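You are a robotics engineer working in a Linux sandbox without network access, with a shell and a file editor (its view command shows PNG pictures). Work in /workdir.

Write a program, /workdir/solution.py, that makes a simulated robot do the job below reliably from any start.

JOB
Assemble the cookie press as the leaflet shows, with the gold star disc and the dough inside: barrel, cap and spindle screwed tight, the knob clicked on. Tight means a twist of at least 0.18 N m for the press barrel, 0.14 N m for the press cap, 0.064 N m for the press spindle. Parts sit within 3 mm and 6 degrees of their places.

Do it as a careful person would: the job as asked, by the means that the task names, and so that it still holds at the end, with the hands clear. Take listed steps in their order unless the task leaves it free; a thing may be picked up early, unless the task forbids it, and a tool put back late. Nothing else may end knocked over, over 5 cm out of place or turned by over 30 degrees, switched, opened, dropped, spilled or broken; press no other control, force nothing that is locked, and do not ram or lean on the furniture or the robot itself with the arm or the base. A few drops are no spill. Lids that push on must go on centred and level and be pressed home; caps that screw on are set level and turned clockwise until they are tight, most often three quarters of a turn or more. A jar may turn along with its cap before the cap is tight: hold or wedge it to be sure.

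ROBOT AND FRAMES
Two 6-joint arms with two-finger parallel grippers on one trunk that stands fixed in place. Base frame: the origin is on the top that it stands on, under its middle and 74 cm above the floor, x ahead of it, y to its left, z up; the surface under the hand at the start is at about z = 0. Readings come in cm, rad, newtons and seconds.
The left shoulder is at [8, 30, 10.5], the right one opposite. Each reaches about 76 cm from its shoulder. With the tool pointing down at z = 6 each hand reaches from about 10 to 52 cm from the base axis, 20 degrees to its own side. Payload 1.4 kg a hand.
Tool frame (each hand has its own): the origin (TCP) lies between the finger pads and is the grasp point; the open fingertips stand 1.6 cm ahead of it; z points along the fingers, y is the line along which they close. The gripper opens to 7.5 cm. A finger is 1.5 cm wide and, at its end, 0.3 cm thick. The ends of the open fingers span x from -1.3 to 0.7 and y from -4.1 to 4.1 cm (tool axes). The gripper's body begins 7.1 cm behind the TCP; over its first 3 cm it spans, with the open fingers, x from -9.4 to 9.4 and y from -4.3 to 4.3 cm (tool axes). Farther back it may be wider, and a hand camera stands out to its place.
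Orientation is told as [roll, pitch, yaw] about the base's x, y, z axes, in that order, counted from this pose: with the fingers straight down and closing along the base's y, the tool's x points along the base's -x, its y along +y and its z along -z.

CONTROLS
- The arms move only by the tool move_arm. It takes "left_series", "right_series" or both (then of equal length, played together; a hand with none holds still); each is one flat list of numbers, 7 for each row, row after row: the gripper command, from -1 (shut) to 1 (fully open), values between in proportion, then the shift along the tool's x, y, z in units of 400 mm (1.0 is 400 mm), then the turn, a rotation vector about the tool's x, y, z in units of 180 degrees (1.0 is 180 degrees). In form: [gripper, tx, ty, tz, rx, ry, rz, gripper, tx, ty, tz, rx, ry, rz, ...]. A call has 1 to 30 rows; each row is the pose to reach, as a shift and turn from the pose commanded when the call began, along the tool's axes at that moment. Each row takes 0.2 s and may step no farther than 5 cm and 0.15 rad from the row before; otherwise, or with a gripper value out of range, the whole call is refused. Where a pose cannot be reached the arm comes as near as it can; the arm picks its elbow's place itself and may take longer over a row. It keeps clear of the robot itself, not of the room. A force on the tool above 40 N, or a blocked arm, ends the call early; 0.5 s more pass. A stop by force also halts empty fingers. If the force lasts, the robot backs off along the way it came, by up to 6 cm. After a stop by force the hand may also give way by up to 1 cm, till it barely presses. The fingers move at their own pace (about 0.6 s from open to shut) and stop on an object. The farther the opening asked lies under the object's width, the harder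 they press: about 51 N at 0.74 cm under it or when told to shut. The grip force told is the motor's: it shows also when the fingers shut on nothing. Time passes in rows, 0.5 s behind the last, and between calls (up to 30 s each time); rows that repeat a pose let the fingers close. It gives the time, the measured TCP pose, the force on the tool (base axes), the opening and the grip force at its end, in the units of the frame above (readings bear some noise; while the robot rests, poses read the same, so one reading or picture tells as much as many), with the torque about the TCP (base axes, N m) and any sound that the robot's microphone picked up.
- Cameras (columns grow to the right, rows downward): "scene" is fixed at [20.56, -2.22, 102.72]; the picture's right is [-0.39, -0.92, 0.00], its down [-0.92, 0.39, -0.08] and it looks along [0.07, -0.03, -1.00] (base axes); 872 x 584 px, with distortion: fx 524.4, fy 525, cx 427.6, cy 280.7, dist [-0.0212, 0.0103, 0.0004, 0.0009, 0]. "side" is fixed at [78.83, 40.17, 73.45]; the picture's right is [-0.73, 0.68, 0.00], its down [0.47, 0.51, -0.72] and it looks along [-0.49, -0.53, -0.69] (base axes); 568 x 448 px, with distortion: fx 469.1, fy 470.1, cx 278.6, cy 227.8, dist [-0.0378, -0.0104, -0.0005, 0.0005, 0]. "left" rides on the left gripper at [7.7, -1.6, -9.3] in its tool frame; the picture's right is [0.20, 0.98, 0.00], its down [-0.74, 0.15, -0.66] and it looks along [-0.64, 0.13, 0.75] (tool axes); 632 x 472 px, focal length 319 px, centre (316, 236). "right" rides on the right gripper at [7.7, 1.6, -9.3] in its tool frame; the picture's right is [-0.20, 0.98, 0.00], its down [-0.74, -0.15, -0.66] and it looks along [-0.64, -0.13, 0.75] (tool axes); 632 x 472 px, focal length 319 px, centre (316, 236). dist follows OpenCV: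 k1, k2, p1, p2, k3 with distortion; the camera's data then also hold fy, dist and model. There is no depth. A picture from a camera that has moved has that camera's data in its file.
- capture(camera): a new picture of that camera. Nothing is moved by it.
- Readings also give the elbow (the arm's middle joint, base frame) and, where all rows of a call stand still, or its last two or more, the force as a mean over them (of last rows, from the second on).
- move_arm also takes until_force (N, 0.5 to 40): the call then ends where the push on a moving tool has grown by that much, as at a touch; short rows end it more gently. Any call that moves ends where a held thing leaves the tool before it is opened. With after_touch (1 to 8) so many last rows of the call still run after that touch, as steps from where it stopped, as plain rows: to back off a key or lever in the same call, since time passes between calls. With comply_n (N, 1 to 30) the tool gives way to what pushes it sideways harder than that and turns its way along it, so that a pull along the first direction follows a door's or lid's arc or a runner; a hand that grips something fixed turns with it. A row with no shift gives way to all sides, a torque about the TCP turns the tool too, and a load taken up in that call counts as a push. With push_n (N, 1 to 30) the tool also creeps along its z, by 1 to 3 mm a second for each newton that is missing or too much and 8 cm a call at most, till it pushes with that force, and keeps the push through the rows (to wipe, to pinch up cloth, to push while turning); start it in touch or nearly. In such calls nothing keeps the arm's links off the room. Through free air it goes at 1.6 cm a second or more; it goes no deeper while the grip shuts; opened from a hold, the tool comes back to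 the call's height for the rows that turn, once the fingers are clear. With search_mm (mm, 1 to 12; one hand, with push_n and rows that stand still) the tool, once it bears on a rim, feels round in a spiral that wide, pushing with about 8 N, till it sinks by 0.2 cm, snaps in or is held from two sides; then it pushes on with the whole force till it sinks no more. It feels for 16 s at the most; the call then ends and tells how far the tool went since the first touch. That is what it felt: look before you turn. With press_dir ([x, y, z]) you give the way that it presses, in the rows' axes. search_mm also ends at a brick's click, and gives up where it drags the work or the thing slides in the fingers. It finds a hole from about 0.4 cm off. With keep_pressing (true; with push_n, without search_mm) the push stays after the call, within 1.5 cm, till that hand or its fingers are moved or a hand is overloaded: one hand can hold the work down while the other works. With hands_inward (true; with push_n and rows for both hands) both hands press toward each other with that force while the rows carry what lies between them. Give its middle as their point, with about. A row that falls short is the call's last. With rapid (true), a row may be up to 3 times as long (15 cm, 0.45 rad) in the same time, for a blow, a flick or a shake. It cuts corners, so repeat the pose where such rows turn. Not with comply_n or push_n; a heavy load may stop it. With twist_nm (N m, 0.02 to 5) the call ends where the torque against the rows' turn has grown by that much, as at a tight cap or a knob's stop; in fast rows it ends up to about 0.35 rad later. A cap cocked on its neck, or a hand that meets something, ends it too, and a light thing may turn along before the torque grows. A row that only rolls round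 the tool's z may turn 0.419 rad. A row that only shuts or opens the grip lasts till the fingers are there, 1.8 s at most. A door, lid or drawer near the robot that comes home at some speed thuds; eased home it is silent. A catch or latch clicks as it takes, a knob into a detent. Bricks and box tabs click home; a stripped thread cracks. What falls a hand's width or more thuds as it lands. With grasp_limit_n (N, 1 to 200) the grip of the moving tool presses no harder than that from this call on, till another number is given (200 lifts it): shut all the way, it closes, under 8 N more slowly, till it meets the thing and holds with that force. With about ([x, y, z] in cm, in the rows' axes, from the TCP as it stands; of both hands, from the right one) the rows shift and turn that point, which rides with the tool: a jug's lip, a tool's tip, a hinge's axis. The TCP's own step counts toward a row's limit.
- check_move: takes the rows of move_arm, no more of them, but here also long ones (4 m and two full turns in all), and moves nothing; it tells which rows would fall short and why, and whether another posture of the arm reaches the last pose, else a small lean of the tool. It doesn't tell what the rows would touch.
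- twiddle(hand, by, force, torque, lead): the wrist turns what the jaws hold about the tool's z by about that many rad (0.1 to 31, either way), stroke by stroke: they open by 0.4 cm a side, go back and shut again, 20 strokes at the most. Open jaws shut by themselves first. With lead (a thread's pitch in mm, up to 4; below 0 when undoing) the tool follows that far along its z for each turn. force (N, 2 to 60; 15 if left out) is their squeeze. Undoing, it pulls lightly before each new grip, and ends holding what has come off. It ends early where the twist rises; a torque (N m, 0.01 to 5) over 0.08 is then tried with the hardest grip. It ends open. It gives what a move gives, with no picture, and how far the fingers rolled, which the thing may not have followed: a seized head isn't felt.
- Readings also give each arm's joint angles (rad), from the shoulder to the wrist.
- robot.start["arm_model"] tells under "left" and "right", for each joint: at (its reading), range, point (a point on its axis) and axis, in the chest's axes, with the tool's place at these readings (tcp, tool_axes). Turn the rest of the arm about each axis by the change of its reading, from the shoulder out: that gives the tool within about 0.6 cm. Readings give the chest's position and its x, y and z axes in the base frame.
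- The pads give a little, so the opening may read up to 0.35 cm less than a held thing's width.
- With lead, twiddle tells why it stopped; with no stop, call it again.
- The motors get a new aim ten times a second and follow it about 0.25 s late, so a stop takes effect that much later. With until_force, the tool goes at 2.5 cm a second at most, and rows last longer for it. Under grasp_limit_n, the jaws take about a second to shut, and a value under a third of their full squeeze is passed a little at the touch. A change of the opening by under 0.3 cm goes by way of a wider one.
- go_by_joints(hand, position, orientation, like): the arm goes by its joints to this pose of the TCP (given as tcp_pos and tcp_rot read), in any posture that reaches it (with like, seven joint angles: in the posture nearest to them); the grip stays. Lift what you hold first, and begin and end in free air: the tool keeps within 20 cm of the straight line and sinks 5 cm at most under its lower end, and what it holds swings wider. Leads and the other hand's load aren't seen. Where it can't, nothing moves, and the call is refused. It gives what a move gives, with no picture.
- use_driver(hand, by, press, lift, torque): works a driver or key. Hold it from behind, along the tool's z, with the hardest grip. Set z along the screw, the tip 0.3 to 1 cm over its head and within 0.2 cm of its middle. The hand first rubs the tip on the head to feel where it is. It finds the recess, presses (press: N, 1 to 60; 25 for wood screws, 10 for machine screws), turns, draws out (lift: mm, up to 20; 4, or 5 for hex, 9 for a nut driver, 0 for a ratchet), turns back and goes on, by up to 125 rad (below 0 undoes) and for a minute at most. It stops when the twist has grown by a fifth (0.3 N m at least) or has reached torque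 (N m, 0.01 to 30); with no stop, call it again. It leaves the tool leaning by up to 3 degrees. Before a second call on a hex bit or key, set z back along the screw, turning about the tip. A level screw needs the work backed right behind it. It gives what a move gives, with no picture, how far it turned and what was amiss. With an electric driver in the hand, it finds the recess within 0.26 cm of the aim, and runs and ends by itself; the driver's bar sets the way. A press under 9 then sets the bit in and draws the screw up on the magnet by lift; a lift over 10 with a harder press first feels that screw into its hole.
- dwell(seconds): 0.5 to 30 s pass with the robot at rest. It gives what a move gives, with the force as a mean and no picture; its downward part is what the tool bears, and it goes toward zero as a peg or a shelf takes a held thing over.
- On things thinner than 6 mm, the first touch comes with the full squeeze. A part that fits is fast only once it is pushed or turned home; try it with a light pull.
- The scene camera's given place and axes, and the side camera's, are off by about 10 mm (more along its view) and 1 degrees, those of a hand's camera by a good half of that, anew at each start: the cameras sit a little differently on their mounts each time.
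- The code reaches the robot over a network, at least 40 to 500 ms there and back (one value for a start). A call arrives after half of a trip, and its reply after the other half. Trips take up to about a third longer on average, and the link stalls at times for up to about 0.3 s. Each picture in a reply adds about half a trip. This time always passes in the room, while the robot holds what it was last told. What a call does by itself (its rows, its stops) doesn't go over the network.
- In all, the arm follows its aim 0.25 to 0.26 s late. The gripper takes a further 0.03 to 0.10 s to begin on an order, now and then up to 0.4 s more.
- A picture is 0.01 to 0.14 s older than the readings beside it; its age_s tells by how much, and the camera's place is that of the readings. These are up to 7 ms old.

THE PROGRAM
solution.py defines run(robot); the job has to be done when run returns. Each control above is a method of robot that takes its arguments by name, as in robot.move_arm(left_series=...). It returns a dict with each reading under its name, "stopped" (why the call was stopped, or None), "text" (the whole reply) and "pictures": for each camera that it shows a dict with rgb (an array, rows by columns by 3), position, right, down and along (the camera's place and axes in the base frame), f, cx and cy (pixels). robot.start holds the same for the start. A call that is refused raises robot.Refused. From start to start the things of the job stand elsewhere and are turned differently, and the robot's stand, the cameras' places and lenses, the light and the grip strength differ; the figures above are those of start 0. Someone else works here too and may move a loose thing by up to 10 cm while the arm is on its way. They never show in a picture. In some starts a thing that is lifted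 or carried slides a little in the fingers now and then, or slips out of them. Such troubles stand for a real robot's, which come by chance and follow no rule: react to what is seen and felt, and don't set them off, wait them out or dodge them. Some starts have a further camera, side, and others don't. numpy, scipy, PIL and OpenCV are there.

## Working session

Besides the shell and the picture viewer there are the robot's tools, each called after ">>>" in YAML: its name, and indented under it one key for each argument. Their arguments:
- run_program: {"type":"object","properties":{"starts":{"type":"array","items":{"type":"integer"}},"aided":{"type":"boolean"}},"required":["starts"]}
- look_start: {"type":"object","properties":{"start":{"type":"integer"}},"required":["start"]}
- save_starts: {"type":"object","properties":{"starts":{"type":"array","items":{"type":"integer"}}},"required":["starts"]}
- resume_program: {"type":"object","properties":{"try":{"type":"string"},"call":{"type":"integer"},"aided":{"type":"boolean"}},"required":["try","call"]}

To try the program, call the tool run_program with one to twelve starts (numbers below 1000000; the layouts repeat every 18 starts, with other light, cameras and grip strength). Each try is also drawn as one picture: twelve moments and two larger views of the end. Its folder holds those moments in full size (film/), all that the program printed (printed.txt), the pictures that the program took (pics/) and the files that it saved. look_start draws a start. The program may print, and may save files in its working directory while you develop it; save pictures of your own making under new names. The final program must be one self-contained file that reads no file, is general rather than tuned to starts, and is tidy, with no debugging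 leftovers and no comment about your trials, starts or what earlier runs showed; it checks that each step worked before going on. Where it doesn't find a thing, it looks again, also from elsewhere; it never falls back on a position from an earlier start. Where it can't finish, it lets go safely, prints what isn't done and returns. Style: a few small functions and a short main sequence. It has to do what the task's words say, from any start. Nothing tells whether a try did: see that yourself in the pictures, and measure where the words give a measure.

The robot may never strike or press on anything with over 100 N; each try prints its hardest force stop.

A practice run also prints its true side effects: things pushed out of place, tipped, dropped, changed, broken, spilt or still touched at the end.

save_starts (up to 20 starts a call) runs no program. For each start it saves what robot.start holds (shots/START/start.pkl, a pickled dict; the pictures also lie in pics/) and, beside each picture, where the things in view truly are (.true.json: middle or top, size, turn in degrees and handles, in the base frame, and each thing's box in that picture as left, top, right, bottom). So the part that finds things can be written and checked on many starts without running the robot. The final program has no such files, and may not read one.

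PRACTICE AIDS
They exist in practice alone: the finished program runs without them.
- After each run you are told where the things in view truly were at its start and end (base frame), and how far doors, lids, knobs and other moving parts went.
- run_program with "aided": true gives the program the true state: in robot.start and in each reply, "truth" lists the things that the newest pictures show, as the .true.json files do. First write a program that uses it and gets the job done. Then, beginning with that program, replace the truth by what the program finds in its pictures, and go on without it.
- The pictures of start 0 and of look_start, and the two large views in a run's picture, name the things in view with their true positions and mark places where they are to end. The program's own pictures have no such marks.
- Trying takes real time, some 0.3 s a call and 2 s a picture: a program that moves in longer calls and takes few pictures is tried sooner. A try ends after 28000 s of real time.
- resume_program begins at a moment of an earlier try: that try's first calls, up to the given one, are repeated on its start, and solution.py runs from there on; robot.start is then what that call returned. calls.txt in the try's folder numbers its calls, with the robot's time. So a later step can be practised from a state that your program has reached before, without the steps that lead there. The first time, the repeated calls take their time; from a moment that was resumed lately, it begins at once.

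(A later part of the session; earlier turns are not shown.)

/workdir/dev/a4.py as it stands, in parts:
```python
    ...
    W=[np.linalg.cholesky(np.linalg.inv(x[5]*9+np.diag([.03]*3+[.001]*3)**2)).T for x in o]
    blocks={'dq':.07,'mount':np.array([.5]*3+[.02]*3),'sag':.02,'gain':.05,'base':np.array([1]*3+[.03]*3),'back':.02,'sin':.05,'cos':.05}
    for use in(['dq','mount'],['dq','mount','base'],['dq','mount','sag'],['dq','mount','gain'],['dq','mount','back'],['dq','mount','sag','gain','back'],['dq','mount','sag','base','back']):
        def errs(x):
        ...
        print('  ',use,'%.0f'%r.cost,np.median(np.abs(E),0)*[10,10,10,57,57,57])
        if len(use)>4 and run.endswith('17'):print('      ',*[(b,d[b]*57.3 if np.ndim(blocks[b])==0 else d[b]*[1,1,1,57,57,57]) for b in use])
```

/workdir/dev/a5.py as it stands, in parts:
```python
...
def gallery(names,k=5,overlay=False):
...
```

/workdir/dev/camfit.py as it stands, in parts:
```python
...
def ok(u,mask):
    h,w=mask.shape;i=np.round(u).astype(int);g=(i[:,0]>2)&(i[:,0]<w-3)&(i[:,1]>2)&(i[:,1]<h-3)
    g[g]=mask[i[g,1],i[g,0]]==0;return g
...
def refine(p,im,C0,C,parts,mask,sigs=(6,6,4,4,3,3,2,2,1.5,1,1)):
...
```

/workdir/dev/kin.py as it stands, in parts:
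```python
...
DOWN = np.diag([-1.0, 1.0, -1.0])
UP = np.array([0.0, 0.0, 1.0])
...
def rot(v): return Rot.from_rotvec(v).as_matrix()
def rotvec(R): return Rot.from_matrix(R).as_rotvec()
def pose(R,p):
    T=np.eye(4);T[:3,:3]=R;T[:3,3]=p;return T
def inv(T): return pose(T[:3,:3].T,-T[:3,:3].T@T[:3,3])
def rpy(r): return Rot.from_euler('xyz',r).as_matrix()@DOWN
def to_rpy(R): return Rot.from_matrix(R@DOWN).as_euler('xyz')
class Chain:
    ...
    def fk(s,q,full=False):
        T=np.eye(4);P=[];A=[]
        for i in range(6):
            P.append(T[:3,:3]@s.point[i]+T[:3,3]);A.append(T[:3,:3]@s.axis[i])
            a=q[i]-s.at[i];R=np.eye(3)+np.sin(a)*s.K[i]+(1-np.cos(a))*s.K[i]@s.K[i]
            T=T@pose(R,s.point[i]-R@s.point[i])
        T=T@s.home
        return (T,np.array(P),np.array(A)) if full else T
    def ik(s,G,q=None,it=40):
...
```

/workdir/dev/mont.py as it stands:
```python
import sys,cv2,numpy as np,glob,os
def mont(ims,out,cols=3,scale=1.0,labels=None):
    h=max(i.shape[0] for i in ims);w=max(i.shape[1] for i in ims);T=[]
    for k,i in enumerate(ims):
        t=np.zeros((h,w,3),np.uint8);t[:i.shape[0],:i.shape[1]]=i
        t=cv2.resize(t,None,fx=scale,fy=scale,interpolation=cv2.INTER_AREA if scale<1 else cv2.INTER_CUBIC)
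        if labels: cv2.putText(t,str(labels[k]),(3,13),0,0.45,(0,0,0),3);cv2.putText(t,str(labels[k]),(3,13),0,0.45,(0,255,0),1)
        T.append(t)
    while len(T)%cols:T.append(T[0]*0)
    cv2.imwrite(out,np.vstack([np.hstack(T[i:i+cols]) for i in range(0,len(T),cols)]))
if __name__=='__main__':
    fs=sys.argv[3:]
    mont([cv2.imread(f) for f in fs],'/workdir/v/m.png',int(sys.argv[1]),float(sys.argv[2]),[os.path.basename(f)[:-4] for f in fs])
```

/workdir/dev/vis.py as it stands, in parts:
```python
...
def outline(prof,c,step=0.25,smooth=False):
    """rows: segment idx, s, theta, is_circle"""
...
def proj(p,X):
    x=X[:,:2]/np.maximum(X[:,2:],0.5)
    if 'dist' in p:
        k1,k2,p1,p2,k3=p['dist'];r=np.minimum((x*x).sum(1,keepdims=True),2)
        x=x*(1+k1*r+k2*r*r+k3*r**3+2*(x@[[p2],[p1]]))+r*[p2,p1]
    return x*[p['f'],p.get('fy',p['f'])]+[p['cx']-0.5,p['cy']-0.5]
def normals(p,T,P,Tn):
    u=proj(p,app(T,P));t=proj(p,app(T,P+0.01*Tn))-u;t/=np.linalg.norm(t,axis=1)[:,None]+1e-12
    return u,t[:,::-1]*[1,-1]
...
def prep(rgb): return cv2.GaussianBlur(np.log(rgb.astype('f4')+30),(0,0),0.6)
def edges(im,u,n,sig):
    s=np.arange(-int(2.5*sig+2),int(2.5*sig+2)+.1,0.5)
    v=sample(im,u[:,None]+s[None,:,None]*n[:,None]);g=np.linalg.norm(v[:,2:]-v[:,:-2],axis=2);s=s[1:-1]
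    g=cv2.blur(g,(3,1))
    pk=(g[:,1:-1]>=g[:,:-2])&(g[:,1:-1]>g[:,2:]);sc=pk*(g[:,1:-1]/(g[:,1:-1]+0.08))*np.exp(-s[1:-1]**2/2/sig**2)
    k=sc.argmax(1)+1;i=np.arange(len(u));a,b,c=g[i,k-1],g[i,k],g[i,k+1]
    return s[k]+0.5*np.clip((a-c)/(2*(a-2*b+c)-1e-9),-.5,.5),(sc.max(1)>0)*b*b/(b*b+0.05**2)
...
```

View /workdir/v/m.png

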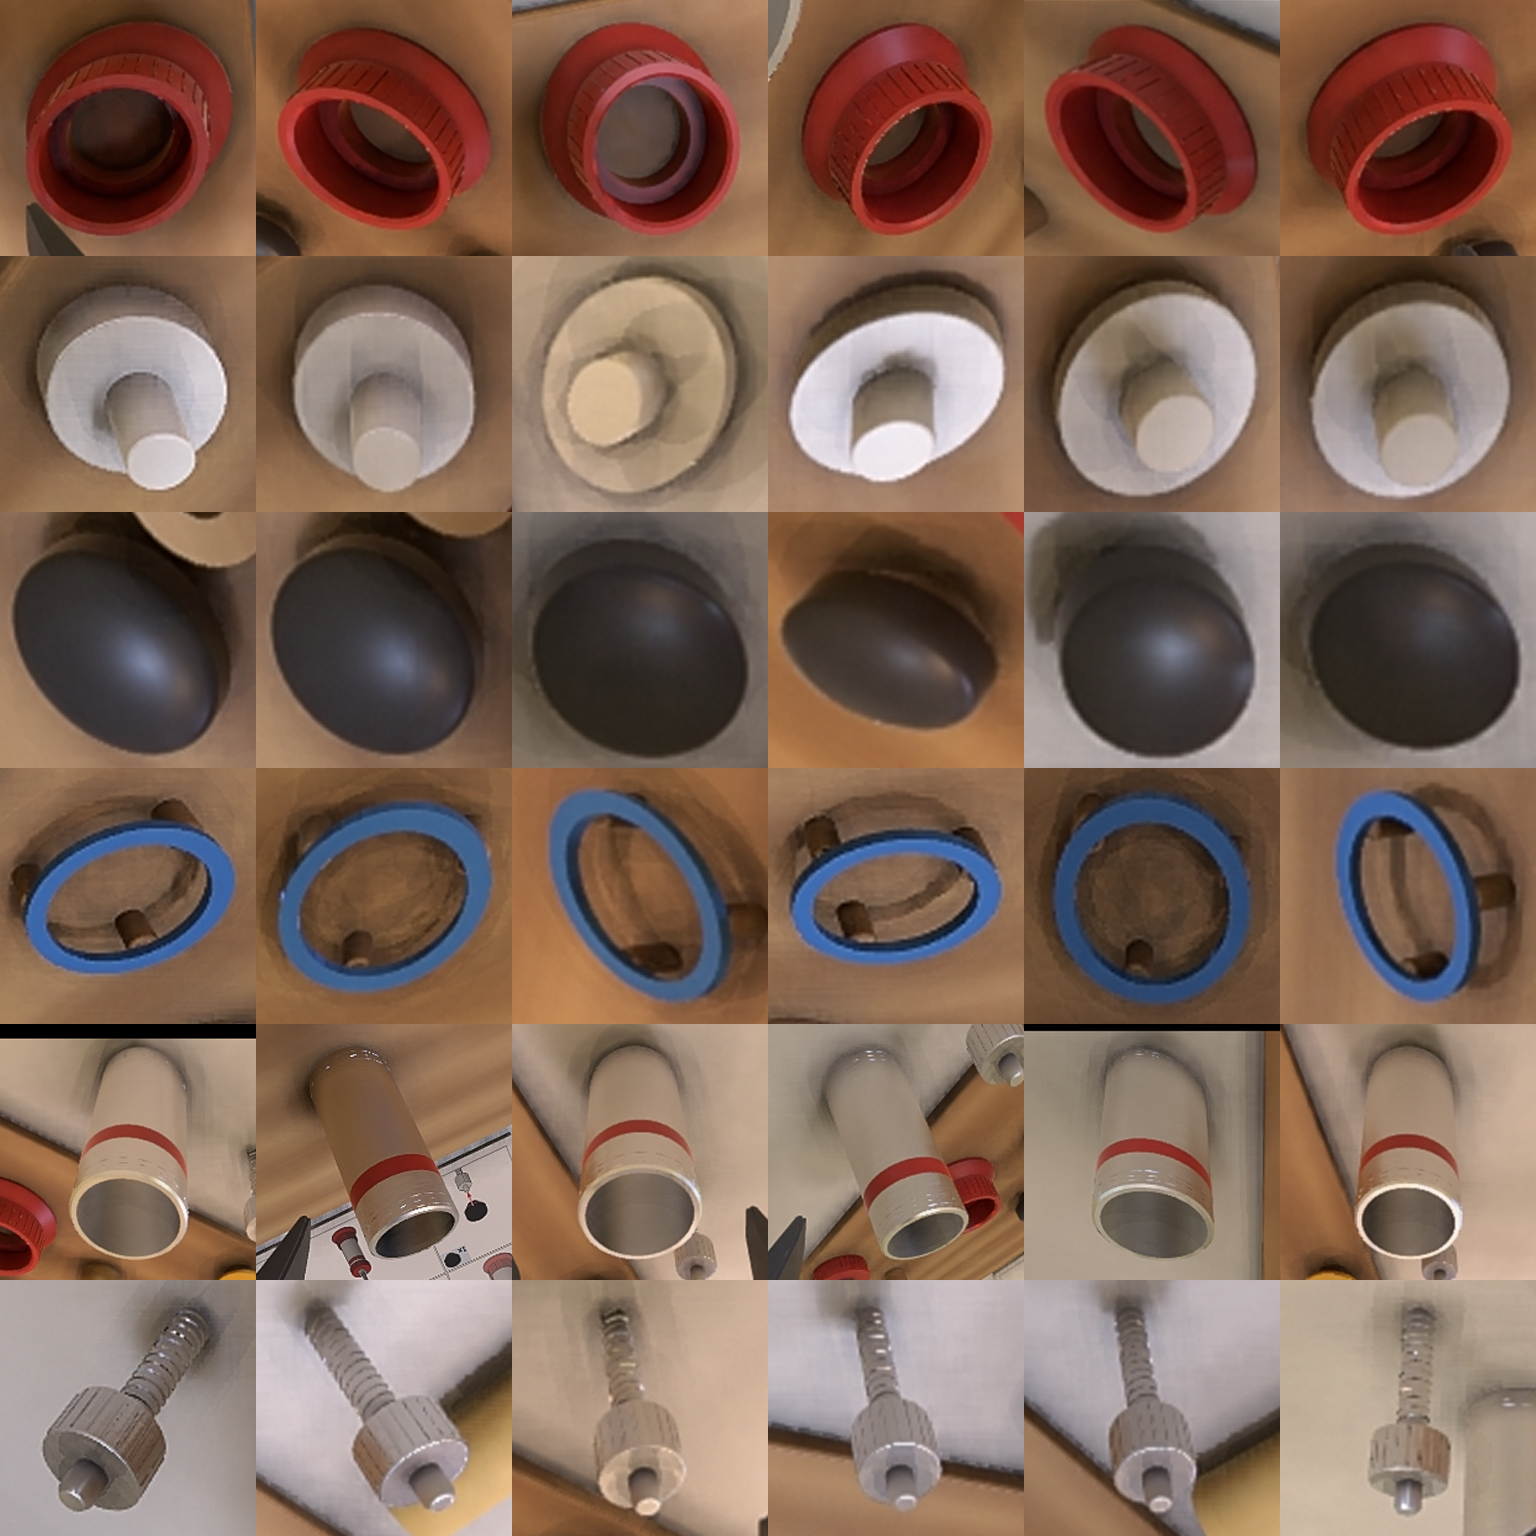

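```bash
cd /workdir/dev; cat > a6.py <<'EOF'
from a5 import *
SH['knob']=[(0,0),(1.6,0),(1.9,0.6),(1.9,1.8),(1.6,2.35),(0.9,2.7),(0,2.8)]
SH['foot']=[(1.85,0),(3.7,0),(3.7,0.25),(2.95,1.1),(2.95,3.4),(2.55,3.4),(2.55,0.8),(1.85,0.8),(1.85,0)]
SH['spindle']=[(0,0),(0.5,0),(0.5,5.5),(1.12,5.5),(1.12,7.3),(0.35,7.3),(0.35,8.5),(0,8.5)]
for n in SH:SH[n]=np.array(SH[n],float)
for it,sig in enumerate((3,3,2,2,1.5,1.5,1,1)):
    H={n:np.eye(SH[n].size)*3000 for n in SH};b={n:np.zeros(SH[n].size) for n in SH}
    for v in V:
        p,parts,C,mask=v;im=prep(p['rgb'])
        if it%2:v[2]=C=refine(p,im,C,C,parts,mask,(1.5,1))[0]
        for n,T in parts.items():
            M=inv(C)@T
            if not 2<M[2,3]<35:continue
            rows=outline(SH[n],inv(M)[:3,3],0.2,n=='knob');P,Tn=pts(SH[n],rows);u,nn=normals(p,M,P,Tn);g=ok(u,mask)
            if g.sum()<20:continue
            rows,u,nn=rows[g],u[g],nn[g];r,w=edges(im,u,nn,sig);w=w/(1+(r/(.7*sig))**2)
            J=np.array([((proj(p,app(M,pts(SH[n]+1e-4*e.reshape(-1,2),rows)[0]))-u)*nn).sum(1)/1e-4 for e in np.eye(SH[n].size)]).T
            H[n]+=J.T@(w[:,None]*J);b[n]+=J.T@(w*r)
    for n in SH:
        d=np.linalg.solve(H[n],b[n]).reshape(-1,2)*1.3;d[SH[n][:,0]==0]=0;SH[n]+=d
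        if SH[n][-1,0]==0 and n!='knob':SH[n][-1,1]=SH[n][-2,1]
for n in SH:print(n,SH[n].round(2).tolist())
gallery(['foot','knob','cap','dough'],6,True)
EOF
python3 a6.py
```

```text
foot [[1.89, 0.07], [3.68, 0.03], [3.71, 0.09], [3.02, 1.27], [3.0, 3.41], [2.52, 3.28], [3.01, 0.16], [1.88, 1.22], [1.85, -0.0]]
cap [[2.55, 0.0], [2.98, 0.09], [2.95, 1.79], [1.19, 1.79], [1.22, 3.0], [0.52, 2.87], [0.62, 1.5]]
piston [[0.0, 0.0], [1.97, -0.15], [2.09, 1.21], [0.78, 1.2], [0.79, 3.09], [0.0, 3.09]]
spindle [[0.0, 0.0], [0.47, 0.18], [0.5, 5.6], [1.17, 5.65], [1.15, 7.4], [0.41, 7.46], [0.31, 8.5], [0.0, 8.5]]
dough [[0.0, 0.0], [1.59, 0.04], [1.84, 0.18], [1.85, 7.75], [1.62, 8.03], [0.0, 8.03]]
barrel [[2.16, -0.03], [2.46, 0.14], [2.47, 7.87], [2.49, 8.85], [2.47, 10.97], [2.16, 11.07], [2.2, 0.0]]
disc [[0.0, 0.0], [2.27, -0.07], [2.42, 0.33], [0.0, 0.33]]
slit [[0.0, 0.0], [2.26, -0.08], [2.44, 0.33], [0.0, 0.33]]
seal [[1.94, 0.09], [2.34, -0.01], [2.44, 0.43], [1.92, 0.45], [1.83, 0.0]]
knob [[0.0, 0.0], [1.57, -0.03], [1.73, 0.61], [1.87, 2.09], [1.8, 2.31], [0.9, 2.7], [0.0, 2.8]]
```

View /workdir/v/m.png

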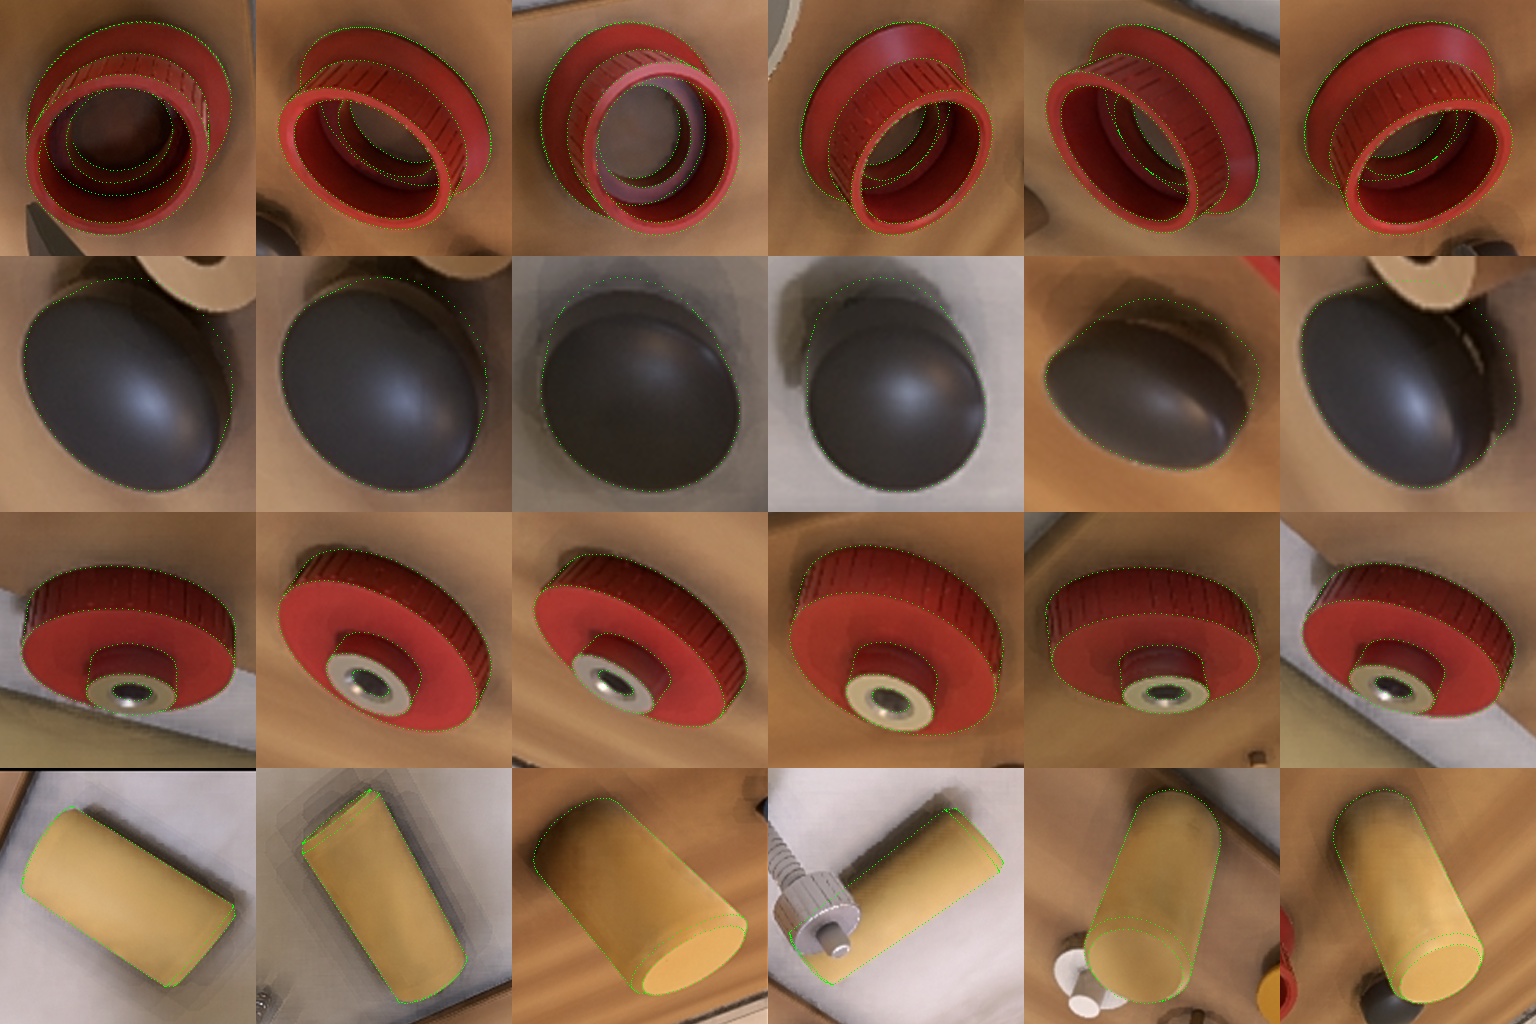

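```bash
cd /workdir/dev; cat > a7.py <<'EOF'
from kin import *
import pickle
np.set_printoptions(precision=1,suppress=True,linewidth=220,sign=' ',floatmode='fixed')
for run in('003_start12','003_start14','003_start17'):
    st,LOG=pickle.load(open(f'../runs/{run}/log.pkl','rb'))
    for side in('left','right'):
        ch=Chain(st,side);L=[l for l in LOG if l[0]==side]
        Q=np.array([np.delete(l[2][side+'_joint angles'],2) for l in L]);C=np.array([ch.ik(l[1],q)[0] for l,q in zip(L,Q)])
        E=(Q-C)[1:]*1000;S=np.sign(np.diff(C,axis=0))
        f=np.array([np.polyfit(S[:,i],E[:,i],1) for i in range(6)])
        dp=np.array([l[2][side+'_tcp_pos']-l[1][:3,3] for l in L])*10
        print(run,side,'band',f[:,0],'bias',f[:,1],'res',(E-S*f[:,0]-f[:,1]).std(0),'dp',dp.mean(0),dp.std(0),'F',np.std([l[2][side+'_wrist_force'] for l in L],0))
EOF
python3 a7.py
```

```text
003_start12 left band [ -3.4  -9.8 -10.3  -7.3  -7.2  -4.8] bias [ 0.2 -0.9  1.4 -3.2 -0.6  0.2] res [ 2.7  3.4  2.7  5.5  3.2  3.0] dp [-0.1 -0.9  0.7] [ 2.0  2.0  1.7] F [ 2.0  1.9  1.9]
003_start12 right band [-16.8 -19.7 -11.9 -14.7 -21.9 -48.5] bias [-13.0  10.4  -2.7  -9.3 -14.8  42.3] res [  55.3   42.6   14.0   32.6   52.9  151.7] dp [ 0.6  3.3 -0.3] [  2.4  14.6   1.9] F [ 1.9  2.4  1.5]
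003_start14 left band [-3.1 -9.4 -9.2 -6.9 -8.8 -4.2] bias [-0.2 -2.4  2.7 -2.0  0.4 -2.1] res [ 2.9  3.0  4.7  6.5  2.6  5.5] dp [ 0.3  0.1  0.6] [ 2.0  2.7  1.8] F [ 1.9  2.0  1.8]
003_start14 right band [ -4.4 -10.5  -9.7  -5.1  -7.6  -6.3] bias [ 0.0 -1.4  3.5 -1.0 -0.2  0.4] res [  2.5   3.7   6.1  11.1   3.4   5.3] dp [-0.2 -1.2 -0.9] [ 2.3  2.1  2.1] F [ 1.8  2.2  2.0]
003_start17 left band [ -3.0 -12.8  -8.3  -3.7  -8.5  -5.9] bias [ 0.9  0.6  0.4  1.4  1.1  0.9] res [ 5.3  3.6  4.8  7.1  3.9  5.9] dp [-0.1  0.0 -0.2] [ 2.5  2.0  3.2] F [ 1.7  2.9  2.2]
003_start17 right band [ -4.1 -11.1  -9.2  -8.8  -8.6  -5.1] bias [ 0.1  1.5 -1.2  0.5  0.3 -0.6] res [ 2.5  3.4  4.0  3.0  3.2  3.1] dp [-0.4 -0.0 -0.0] [ 2.0  1.9  1.7] F [ 2.4  2.3  2.3]
```

```bash
cd /workdir/dev; python3 - <<'EOF'
s=open('a4.py').read()
s=s.replace("for use in(['dq','mount'],['dq','mount','base'],['dq','mount','sag'],['dq','mount','gain'],['dq','mount','back'],['dq','mount','sag','gain','back'],['dq','mount','sag','base','back']):","for use in(['dq','mount','sag','base'],):").replace("'sag':.02","'sag':.005")
s=s.replace("if len(use)>4 and run.endswith('17'):","CAL[run[9:],side]={b:d[b].round(5).tolist() for b in use}\n        if 1:").replace("for side in('left'","CAL={}\nfor side in('left'")+"\nopen('cal.py','w').write('CAL='+repr(CAL)+'\\n')\n"
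open('a4b.py','w').write(s)
EOF
python3 a4b.py | sed 's/array//g' | grep "('dq"
cat > proto.py <<'EOF'
import pickle,time
np.set_printoptions(precision=2,suppress=True,linewidth=200)
LOG=[]
BAND=np.array([4,11,10,7,8,5])*1e-3
def twist(d): d=np.asarray(d,float);return pose(rot(d[3:]),d[:3])
def grav(ch,q):
    T,P,A=ch.fk(q,True)
    cs=[(P[1]+P[2])/2,(P[2]+P[3])/2,P[3],(P[5]*2+T[:3,3])/3];ms=[1.2,0.9,0.5,1.0];last=[1,2,2,5]
    return np.array([sum(m*np.cross(c-P[i],[0,0,-.098])@A[i] for c,m,l in zip(cs,ms,last) if l>=i) for i in range(6)])
def up(G,h): G=G.copy();G[2,3]+=h;return G
class Arm:
    def __init__(s,robot,side,n):
        s.r=robot;s.side=side;s.ch=Chain(robot.start,side);s.last=robot.start;s.c={k:np.array(v) for k,v in CAL[n,side].items()}
        s.cmd=s.read();s.g=1 if s.last[side+'_gripper_force']<3 else -1
    def read(s): return pose(rpy(s.last[s.side+'_tcp_rot']),s.last[s.side+'_tcp_pos'])
    def q(s): return s.ch.ik(s.read(),np.delete(s.last[s.side+'_joint angles'],2))[0]
    def true(s):
        q=s.q();return twist(s.c['base'])@s.ch.fk(q+s.c['dq']+s.c['sag']*grav(s.ch,q))
    def solve(s,G):
        q=s.ch.ik(inv(twist(s.c['base']))@G,s.q())[0]-s.c['dq'];return q-s.c['sag']*grav(s.ch,q)
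    def at(s,p,pitch=0,roll=0):
        b=s.ch.point[0];return pose(rot(np.arctan2(p[1]-b[1],p[0]-b[0])*UP)@rot([0,-pitch,0])@rot(roll*UP)@DOWN,p)
    def rows(s,poses,tag='',**k):
        rows=[]
        for T in poses:
            D=inv(s.cmd)@T;rows+=[s.g,*(D[:3,3]/40),*(rotvec(D[:3,:3])/np.pi)]
        s.last=s.r.move_arm(**{s.side+'_series':[float(x) for x in rows]},**k);s.cmd=poses[-1]
        odd=s.last['stopped'] or 'out of reach' in s.last['text']
        if odd or 'push_n' in k or 'comply_n' in k:s.cmd=s.read()
        if odd or tag:s.say(tag)
    def say(s,tag):
        l=s.last;T=s.true()
        print(' ',tag,l['clock'],T[:3,3],'F',l[s.side+'_wrist_force'],'T',l[s.side+'_wrist_torque'],'w',l[s.side+'_width'],l[s.side+'_gripper_force'],{k:v for k,v in l.items() if v and not k.startswith(('left_','right_','chest','truth','text','pict','clock')) and 'allow a turn' not in k})
    def line(s,G,step=2.5):
        D=inv(s.cmd)@G;v=rotvec(D[:3,:3]);n=min(28,int(max(np.linalg.norm(D[:3,3])/step,np.linalg.norm(v)/0.12))+1)
        return [s.cmd@pose(rot(v*i/n),D[:3,3]*i/n) for i in range(1,n+1)]
    def go(s,G,step=2.5,tag='',**k): s.rows(s.line(s.ch.fk(s.solve(G)),step),tag,**k)
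    def shift(s,d,step=.5,tag='',**k): G=s.cmd.copy();G[:3,3]+=d;s.rows(s.line(G,step),tag,**k)
    def jgo(s,G):
        s.cmd=T=s.ch.fk(s.solve(G));s.last=s.r.go_by_joints(hand=s.side,position=T[:3,3].tolist(),orientation=to_rpy(T[:3,:3]).tolist())
    def settle(s,G):
        goal=s.solve(G);h=[]
        for i in range(7):
            q=s.q();e=goal-q;d=np.linalg.norm(s.true()[:3,3]-G[:3,3]);h.append(round(d*10,1))
            if d<0.04 and abs(e).max()<.01 or i==6:break
            c=s.ch.ik(s.cmd,q)[0];lead=np.maximum((c-q)*np.sign(e),0.6*BAND)
            s.rows([s.ch.fk(np.where(abs(e)>0.0006,goal+lead*np.sign(e),c))])
        print('  settle',*h)
    def grip(s,w,f=None,tag=''):
        s.g=w/3.75-1;s.rows([s.cmd],tag,**({'grasp_limit_n':f} if f else {}))
    def snap(s,tag,cam=None):
        r=s.r.capture(camera=cam or s.side);LOG.append((cam or s.side,tag,s.last,r));return r
    def truth(s,*names):
        t={x['name']:x for x in s.last['truth']};o=[]
        for n in names:
            x=[v for k,v in t.items() if n in k];o.append(x[0] if x else None)
        print('TRUE',[(n,x and (x['centre'],x['tilt'],x['yaw'])) for n,x in zip(names,o)])
        return np.array(o[0]['centre']) if o[0] else None
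    def see(s,*n):
        s.snap('scene','scene');s.last=s.r.dwell(seconds=0.5);return s.truth(*n)
    def park(s): s.jgo(s.at([22,27 if s.side=='left' else -27,21],0.35))
    def roll(s,a,step=.25,tag='roll',**k):
        n=int(abs(a)/step)+1;s.rows([s.cmd@pose(rot([0,0,a*i/n]),[0,0,0]) for i in range(1,n+1)],tag,**k)
def run(robot):
    try: main(robot)
    finally: pickle.dump((robot.start,LOG),open('log.pkl','wb'))
EOF
cat > e3.py <<'EOF'
def main(robot):
    L,R=Arm(robot,'left','14'),Arm(robot,'right','14')
    for A in(L,R):A.jgo(A.at(A.true()[:3,3]+[0,0,8],.4));A.park()
    for A,y in((L,17),(R,-18)):
        A.jgo(A.at([19,y,9],-0.3))
        for w in(7.5,5,2.5,0):A.grip(w);A.snap('finger')
        A.grip(7.5);A.park()
    L.jgo(L.at([26,14,24],0.9))
    for r in(-1.57,0,1.57):
        R.jgo(R.at([42,-8,16],0.4,r));L.last=R.last;L.snap('body')
    L.park();R.park()
    f=R.see('foot');G=R.at([f[0],f[1],4.3]);R.jgo(up(G,7));R.go(up(G,2.3));R.settle(up(G,2.3));R.go(G,1);R.settle(G);R.grip(0,20,'foot');R.truth('foot')
    R.go(up(G,4));S=np.array([19.5,-11,3.1]);G=R.at(S);R.go(up(G,5));R.snap('foot');R.see('foot');R.go(up(G,.5));R.shift([0,0,-1.5],.2,'set',until_force=8);R.truth('foot');R.grip(7.5);R.go(up(G,10));R.park()
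    for name in('star','seal'):
        d=L.see(name,'foot');f=L.truth('foot');G=L.at([d[0],d[1],2.6+1.55]);L.jgo(up(G,9));L.grip(6);L.go(up(G,1));L.settle(up(G,1));L.go(G,.5);L.settle(G);L.grip(0,15,name);L.truth(name);L.go(up(G,10));L.truth(name)
        L.go(L.at([28,-8,13],.3,-.6));G=L.at([f[0],f[1],3.4+1.55],0,-.6);L.go(up(G,3));L.go(up(G,.6));L.settle(up(G,.6));L.snap(name);d=L.see(name,'foot');L.say('above')
        G[:2,3]+=(f-d)[:2];G[2,3]+=3.6+.6-d[2];L.go(G,.3);L.settle(G);L.truth(name);L.grip(5.8,tag='let');L.truth(name);L.go(up(G,3));L.snap(name+'in');L.go(L.at([28,-8,14],.3));L.go(L.at([30,10,15],.2));L.see(name)
    L.park()
    b=R.see('barrel');f=R.truth('foot');G=R.at([b[0],b[1],10]);R.jgo(R.at([b[0],b[1],16],.2));R.go(up(G,3));R.go(G,1);R.settle(G);R.grip(0,30,'barrel');R.truth('barrel');R.go(up(G,4.5))
    G=R.at([f[0],f[1],14],0,1.5);R.go(up(G,.5));R.go(G);R.settle(G);R.snap('barrel');b=R.see('barrel','foot');R.say('above')
    G[:2,3]+=(f-b)[:2];R.go(G);R.settle(G);R.shift([0,0,-3],.2,'down',until_force=10);R.truth('barrel','foot')
    for i in range(4):
        R.roll(.75,push_n=10,twist_nm=.3);R.truth('barrel','foot')
EOF
cat kin.py cal.py proto.py e3.py > ../solution.py
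```

```text
       ('dq', ([ 0.09, -0.41, -1.92, -0.85,  0.02,  0.21])) ('mount', ([-0.37,  0.99, -0.67, -0.21, -0.20,  0.23])) ('sag', ([ 0.00,  0.05,  0.43, -0.11,  0.22,  0.26])) ('base', ([-0.12, -0.08, -0.42,  0.27, -0.52,  0.15]))
       ('dq', ([ 0.42, -0.64,  0.11, -2.97, -2.54, -0.91])) ('mount', ([-0.36,  0.77, -0.54,  0.11, -0.37,  0.21])) ('sag', ([ 0.00,  0.05,  0.02,  0.29,  0.39,  0.39])) ('base', ([-0.62,  0.26, -0.05,  0.60, -0.07,  0.94]))
       ('dq', ([-1.68, -0.30, -1.65,  3.95, -1.67,  3.28])) ('mount', ([-0.37, -0.29,  0.44,  0.13,  0.54,  0.05])) ('sag', ([ 0.00,  0.07,  0.35, -0.08,  0.59, -0.33])) ('base', ([ 1.09,  0.44, -0.96,  0.32, -0.82, -1.06]))
       ('dq', ([-1.05,  0.12, -1.00,  1.76, -2.21,  5.71])) ('mount', ([ 0.24,  0.84, -0.16, -0.52, -0.07,  0.21])) ('sag', ([ 0.00,  0.03,  0.18, -0.01,  0.05,  0.03])) ('base', ([ 0.68, -0.75, -0.80, -0.54, -0.91,  0.56]))
       ('dq', ([-1.81, -0.37, -1.67,  6.27,  0.95, -2.08])) ('mount', ([-0.47, -0.09,  0.17, -0.33, -0.23,  0.06])) ('sag', ([-0.00,  0.07,  0.27,  0.28,  0.50, -0.15])) ('base', ([ 1.48,  0.24, -0.97, -0.28, -0.26,  1.78]))
       ('dq', ([-1.41, -0.58,  0.39,  0.92, -3.72,  0.39])) ('mount', ([-0.03, -0.03,  0.68,  0.15, -0.37,  0.00])) ('sag', ([ 0.00,  0.06,  0.07,  0.18,  0.63,  0.05])) ('base', ([ 0.52, -0.49, -0.54, -0.56, -0.81,  0.36]))
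```

>>> run_program:
  starts: [14]
  aided: true

```text
start 14: the program crashed; ended at 87 s after 85 calls; force stops 0; side effects: press star is still touched; picture: runs/004_start14/film.png
truly, at the start (base frame, cm): press foot ring middle [34.3, -6.3, 2.9], turned -158.0 degrees; star disc middle [30.5, 13.2, 2.8], turned -90.0 degrees; sealing ring middle [38.5, 11.7, 2.8], turned -90.0 degrees; dough roll middle [37.0, 2.4, 5.2], turned -167.0 degrees; press piston middle [22.6, -30.9, 1.6], turned 127.0 degrees; press barrel middle [21.2, -1.2, 5.5], turned -59.0 degrees; press cap middle [30.8, -21.3, 2.7], turned -38.0 degrees; press spindle middle [20.7, 6.8, 4.3], turned -152.0 degrees; press knob middle [44.6, -5.0, 2.6], turned -81.0 degrees; slit disc middle [30.5, 21.2, 2.8], turned -90.0 degrees; cookie press board middle [43.0, -1.8, 2.1], turned -90.0 degrees; leaflet middle [71.3, -2.4, 13.3], turned -90.0 degrees
truly, at the end (base frame, cm): press foot ring middle [19.0, -10.4, 1.7], turned -142.0 degrees; star disc middle [24.4, -9.0, 9.9], turned -154.0 degrees; sealing ring middle [38.5, 11.7, 2.8], turned -90.0 degrees; dough roll middle [37.0, 2.4, 5.2], turned -167.0 degrees; press piston middle [22.6, -30.9, 1.6], turned 127.0 degrees; press barrel middle [21.1, -1.2, 5.5], turned -62.0 degrees; press cap middle [30.8, -21.3, 2.7], turned -39.0 degrees; press spindle middle [20.7, 6.8, 4.3], turned -152.0 degrees; press knob middle [44.6, -5.0, 2.6], turned -81.0 degrees; cookie press board middle [43.0, -1.8, 2.1], turned -90.0 degrees; slit disc middle [30.5, 21.2, 2.8], turned -90.0 degrees
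row 7 (right hand): the force on the tool changed by as much as was asked; the commanded pose now lies on the row's line, as far along as the tool got", 'stopped in row 7 (right hand)': "the force on the tool changed by as much as was asked; the commanded pose now lies on the row's line, as far along as the tool got"}
TRUE [('foot', ([19.0, -9.8, 4.2], 4, -143.0))]
TRUE [('star', ([30.5, 13.2, 2.8], 0, -90.0)), ('foot', ([19.0, -10.4, 1.7], 0, -142.0))]
TRUE [('foot', ([19.0, -10.4, 1.7], 0, -142.0))]
  settle 5.8 3.3 2.7 1.0 0.3
  settle 4.5 1.2 1.6 1.2 1.2 1.5 0.5
  star 80.7 [30.43 13.18  4.12] F [0.2, -0.4, 0.0] T [0.01, 0.04, -0.02] w 4.73 10.2 {}
TRUE [('star', ([30.5, 13.2, 2.8], 0, -90.0))]
TRUE [('star', ([30.5, 13.2, 12.2], 1, -90.0))]
   86.1 [24.34 -8.78 11.11] F [-1.6, 2.7, -1.7] T [-0.03, 0.03, -0.01] w 4.73 10.2 {'left hand out of reach, approached as far as the arm can': 'row 3 (row 3: the arm would meet the other arm; short by 2.0 cm and 0.07 rad)'}
   87.0 [24.33 -8.79 11.1 ] F [-1.0, 2.1, -1.3] T [-0.01, 0.01, 0.03] w 4.73 10.7 {'left hand out of reach, approached as far as the arm can': 'row 1 (row 1: the arm would meet the other arm; short by 1.9 cm and 0.052 rad)'}
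Traceback (most recent call last):
  File "solution.py", line 107, in run
    try: main(robot)
         ~~~~^^^^^^^
  File "solution.py", line 124, in main
    L.go(L.at([28,-8,13],.3,-.6));G=L.at([f[0],f[1],3.4+1.55],0,-.6);L.go(up(G,3));L.go(up(G,.6));L.settle(up(G,.6));L.snap(name);d=L.see(name,'foot');L.say('above')
                                                                                                  ~~~~~~~~^^^^^^^^^^
  File "solution.py", line 89, in settle
    s.rows([s.ch.fk(np.where(abs(e)>0.0006,goal+lead*np.sign(e),c))])
    ~~~~~~^^^^^^^^^^^^^^^^^^^^^^^^^^^^^^^^^^^^^^^^^^^^^^^^^^^^^^^^^^^
  File "solution.py", line 69, in rows
    s.last=s.r.move_arm(**{s.side+'_series':[float(x) for x in rows]},**k);s.cmd=poses[-1]
           ~~~~~~~~~~~~^^^^^^^^^^^^^^^^^^^^^^^^^^^^^^^^^^^^^^^^^^^^^^^^^^^
Refused: row 1 steps farther than a row can; nothing moved
```

```bash
cd /workdir; head -c 3800 runs/004_start14/printed.txt; ls runs/004_start14/pics/*.png | xargs -n1 basename | tr '\n' ' '
```

```text
TRUE [('foot', ([34.3, -6.3, 2.9], 0, -158.0))]
  settle 5.9 1.1 0.7 1.2 1.1 1.5 0.7
  settle 5.6 5.2 4.5 4.2 3.4 3.4 2.9
  foot 50.2 [33.86 -5.77  4.54] F [-3.1, -1.3, 10.7] T [0.69, -0.31, 0.17] w 5.95 16.2 {}
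TRUE [('foot', ([33.7, -5.6, 2.9], 0, -157.0))]
TRUE [('foot', ([19.3, -11.2, 6.0], 2, -144.0))]
  set 59.2 [19.13 -9.9   6.13] F [0.1, 0.4, 0.3] T [-0.02, 0.11, 0.04] w 5.94 16.3 {'stopped': "stopped in row 7 (right hand): the force on the tool changed by as much as was asked; the commanded pose now lies on the row's line, as far along as the tool got", 'stopped in row 7 (right hand)': "the force on the tool changed by as much as was asked; the commanded pose now lies on the row's line, as far along as the tool got"}
TRUE [('foot', ([19.0, -9.8, 4.2], 4, -143.0))]
TRUE [('star', ([30.5, 13.2, 2.8], 0, -90.0)), ('foot', ([19.0, -10.4, 1.7], 0, -142.0))]
TRUE [('foot', ([19.0, -10.4, 1.7], 0, -142.0))]
  settle 5.8 3.3 2.7 1.0 0.3
  settle 4.5 1.2 1.6 1.2 1.2 1.5 0.5
  star 80.7 [30.43 13.18  4.12] F [0.2, -0.4, 0.0] T [0.01, 0.04, -0.02] w 4.73 10.2 {}
TRUE [('star', ([30.5, 13.2, 2.8], 0, -90.0))]
TRUE [('star', ([30.5, 13.2, 12.2], 1, -90.0))]
   86.1 [24.34 -8.78 11.11] F [-1.6, 2.7, -1.7] T [-0.03, 0.03, -0.01] w 4.73 10.2 {'left hand out of reach, approached as far as the arm can': 'row 3 (row 3: the arm would meet the other arm; short by 2.0 cm and 0.07 rad)'}
   87.0 [24.33 -8.79 11.1 ] F [-1.0, 2.1, -1.3] T [-0.01, 0.01, 0.03] w 4.73 10.7 {'left hand out of reach, approached as far as the arm can': 'row 1 (row 1: the arm would meet the other arm; short by 1.9 cm and 0.052 rad)'}
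Traceback (most recent call last):
  File "solution.py", line 107, in run
    try: main(robot)
         ~~~~^^^^^^^
  File "solution.py", line 124, in main
    L.go(L.at([28,-8,13],.3,-.6));G=L.at([f[0],f[1],3.4+1.55],0,-.6);L.go(up(G,3));L.go(up(G,.6));L.settle(up(G,.6));L.snap(name);d=L.see(name,'foot');L.say('above')
                                                                                                  ~~~~~~~~^^^^^^^^^^
  File "solution.py", line 89, in settle
    s.rows([s.ch.fk(np.where(abs(e)>0.0006,goal+lead*np.sign(e),c))])
    ~~~~~~^^^^^^^^^^^^^^^^^^^^^^^^^^^^^^^^^^^^^^^^^^^^^^^^^^^^^^^^^^^
  File "solution.py", line 69, in rows
    s.last=s.r.move_arm(**{s.side+'_series':[float(x) for x in rows]},**k);s.cmd=poses[-1]
           ~~~~~~~~~~~~^^^^^^^^^^^^^^^^^^^^^^^^^^^^^^^^^^^^^^^^^^^^^^^^^^^
Refused: row 1 steps farther than a row can; nothing moved
000_left.png 000_right.png 000_scene.png 000_side.png 008_left.png 010_left.png 012_left.png 015_left.png 021_right.png 023_right.png 025_right.png 027_right.png 033_left.png 036_left.png 038_left.png 041_scene.png 064_right.png 065_scene.png 073_scene.png 
```

```bash
cd /workdir; P=runs/004_start14/pics; python3 dev/mont.py 3 0.8 $P/008_left.png $P/012_left.png $P/015_left.png $P/033_left.png $P/036_left.png $P/038_left.png; ls runs/004_start14/film
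```

```text
00_0s.png
01_11s.png
02_16s.png
03_27s.png
04_32s.png
05_44s.png
06_50s.png
07_60s.png
08_63s.png
09_74s.png
10_81s.png
11_87s.png
```

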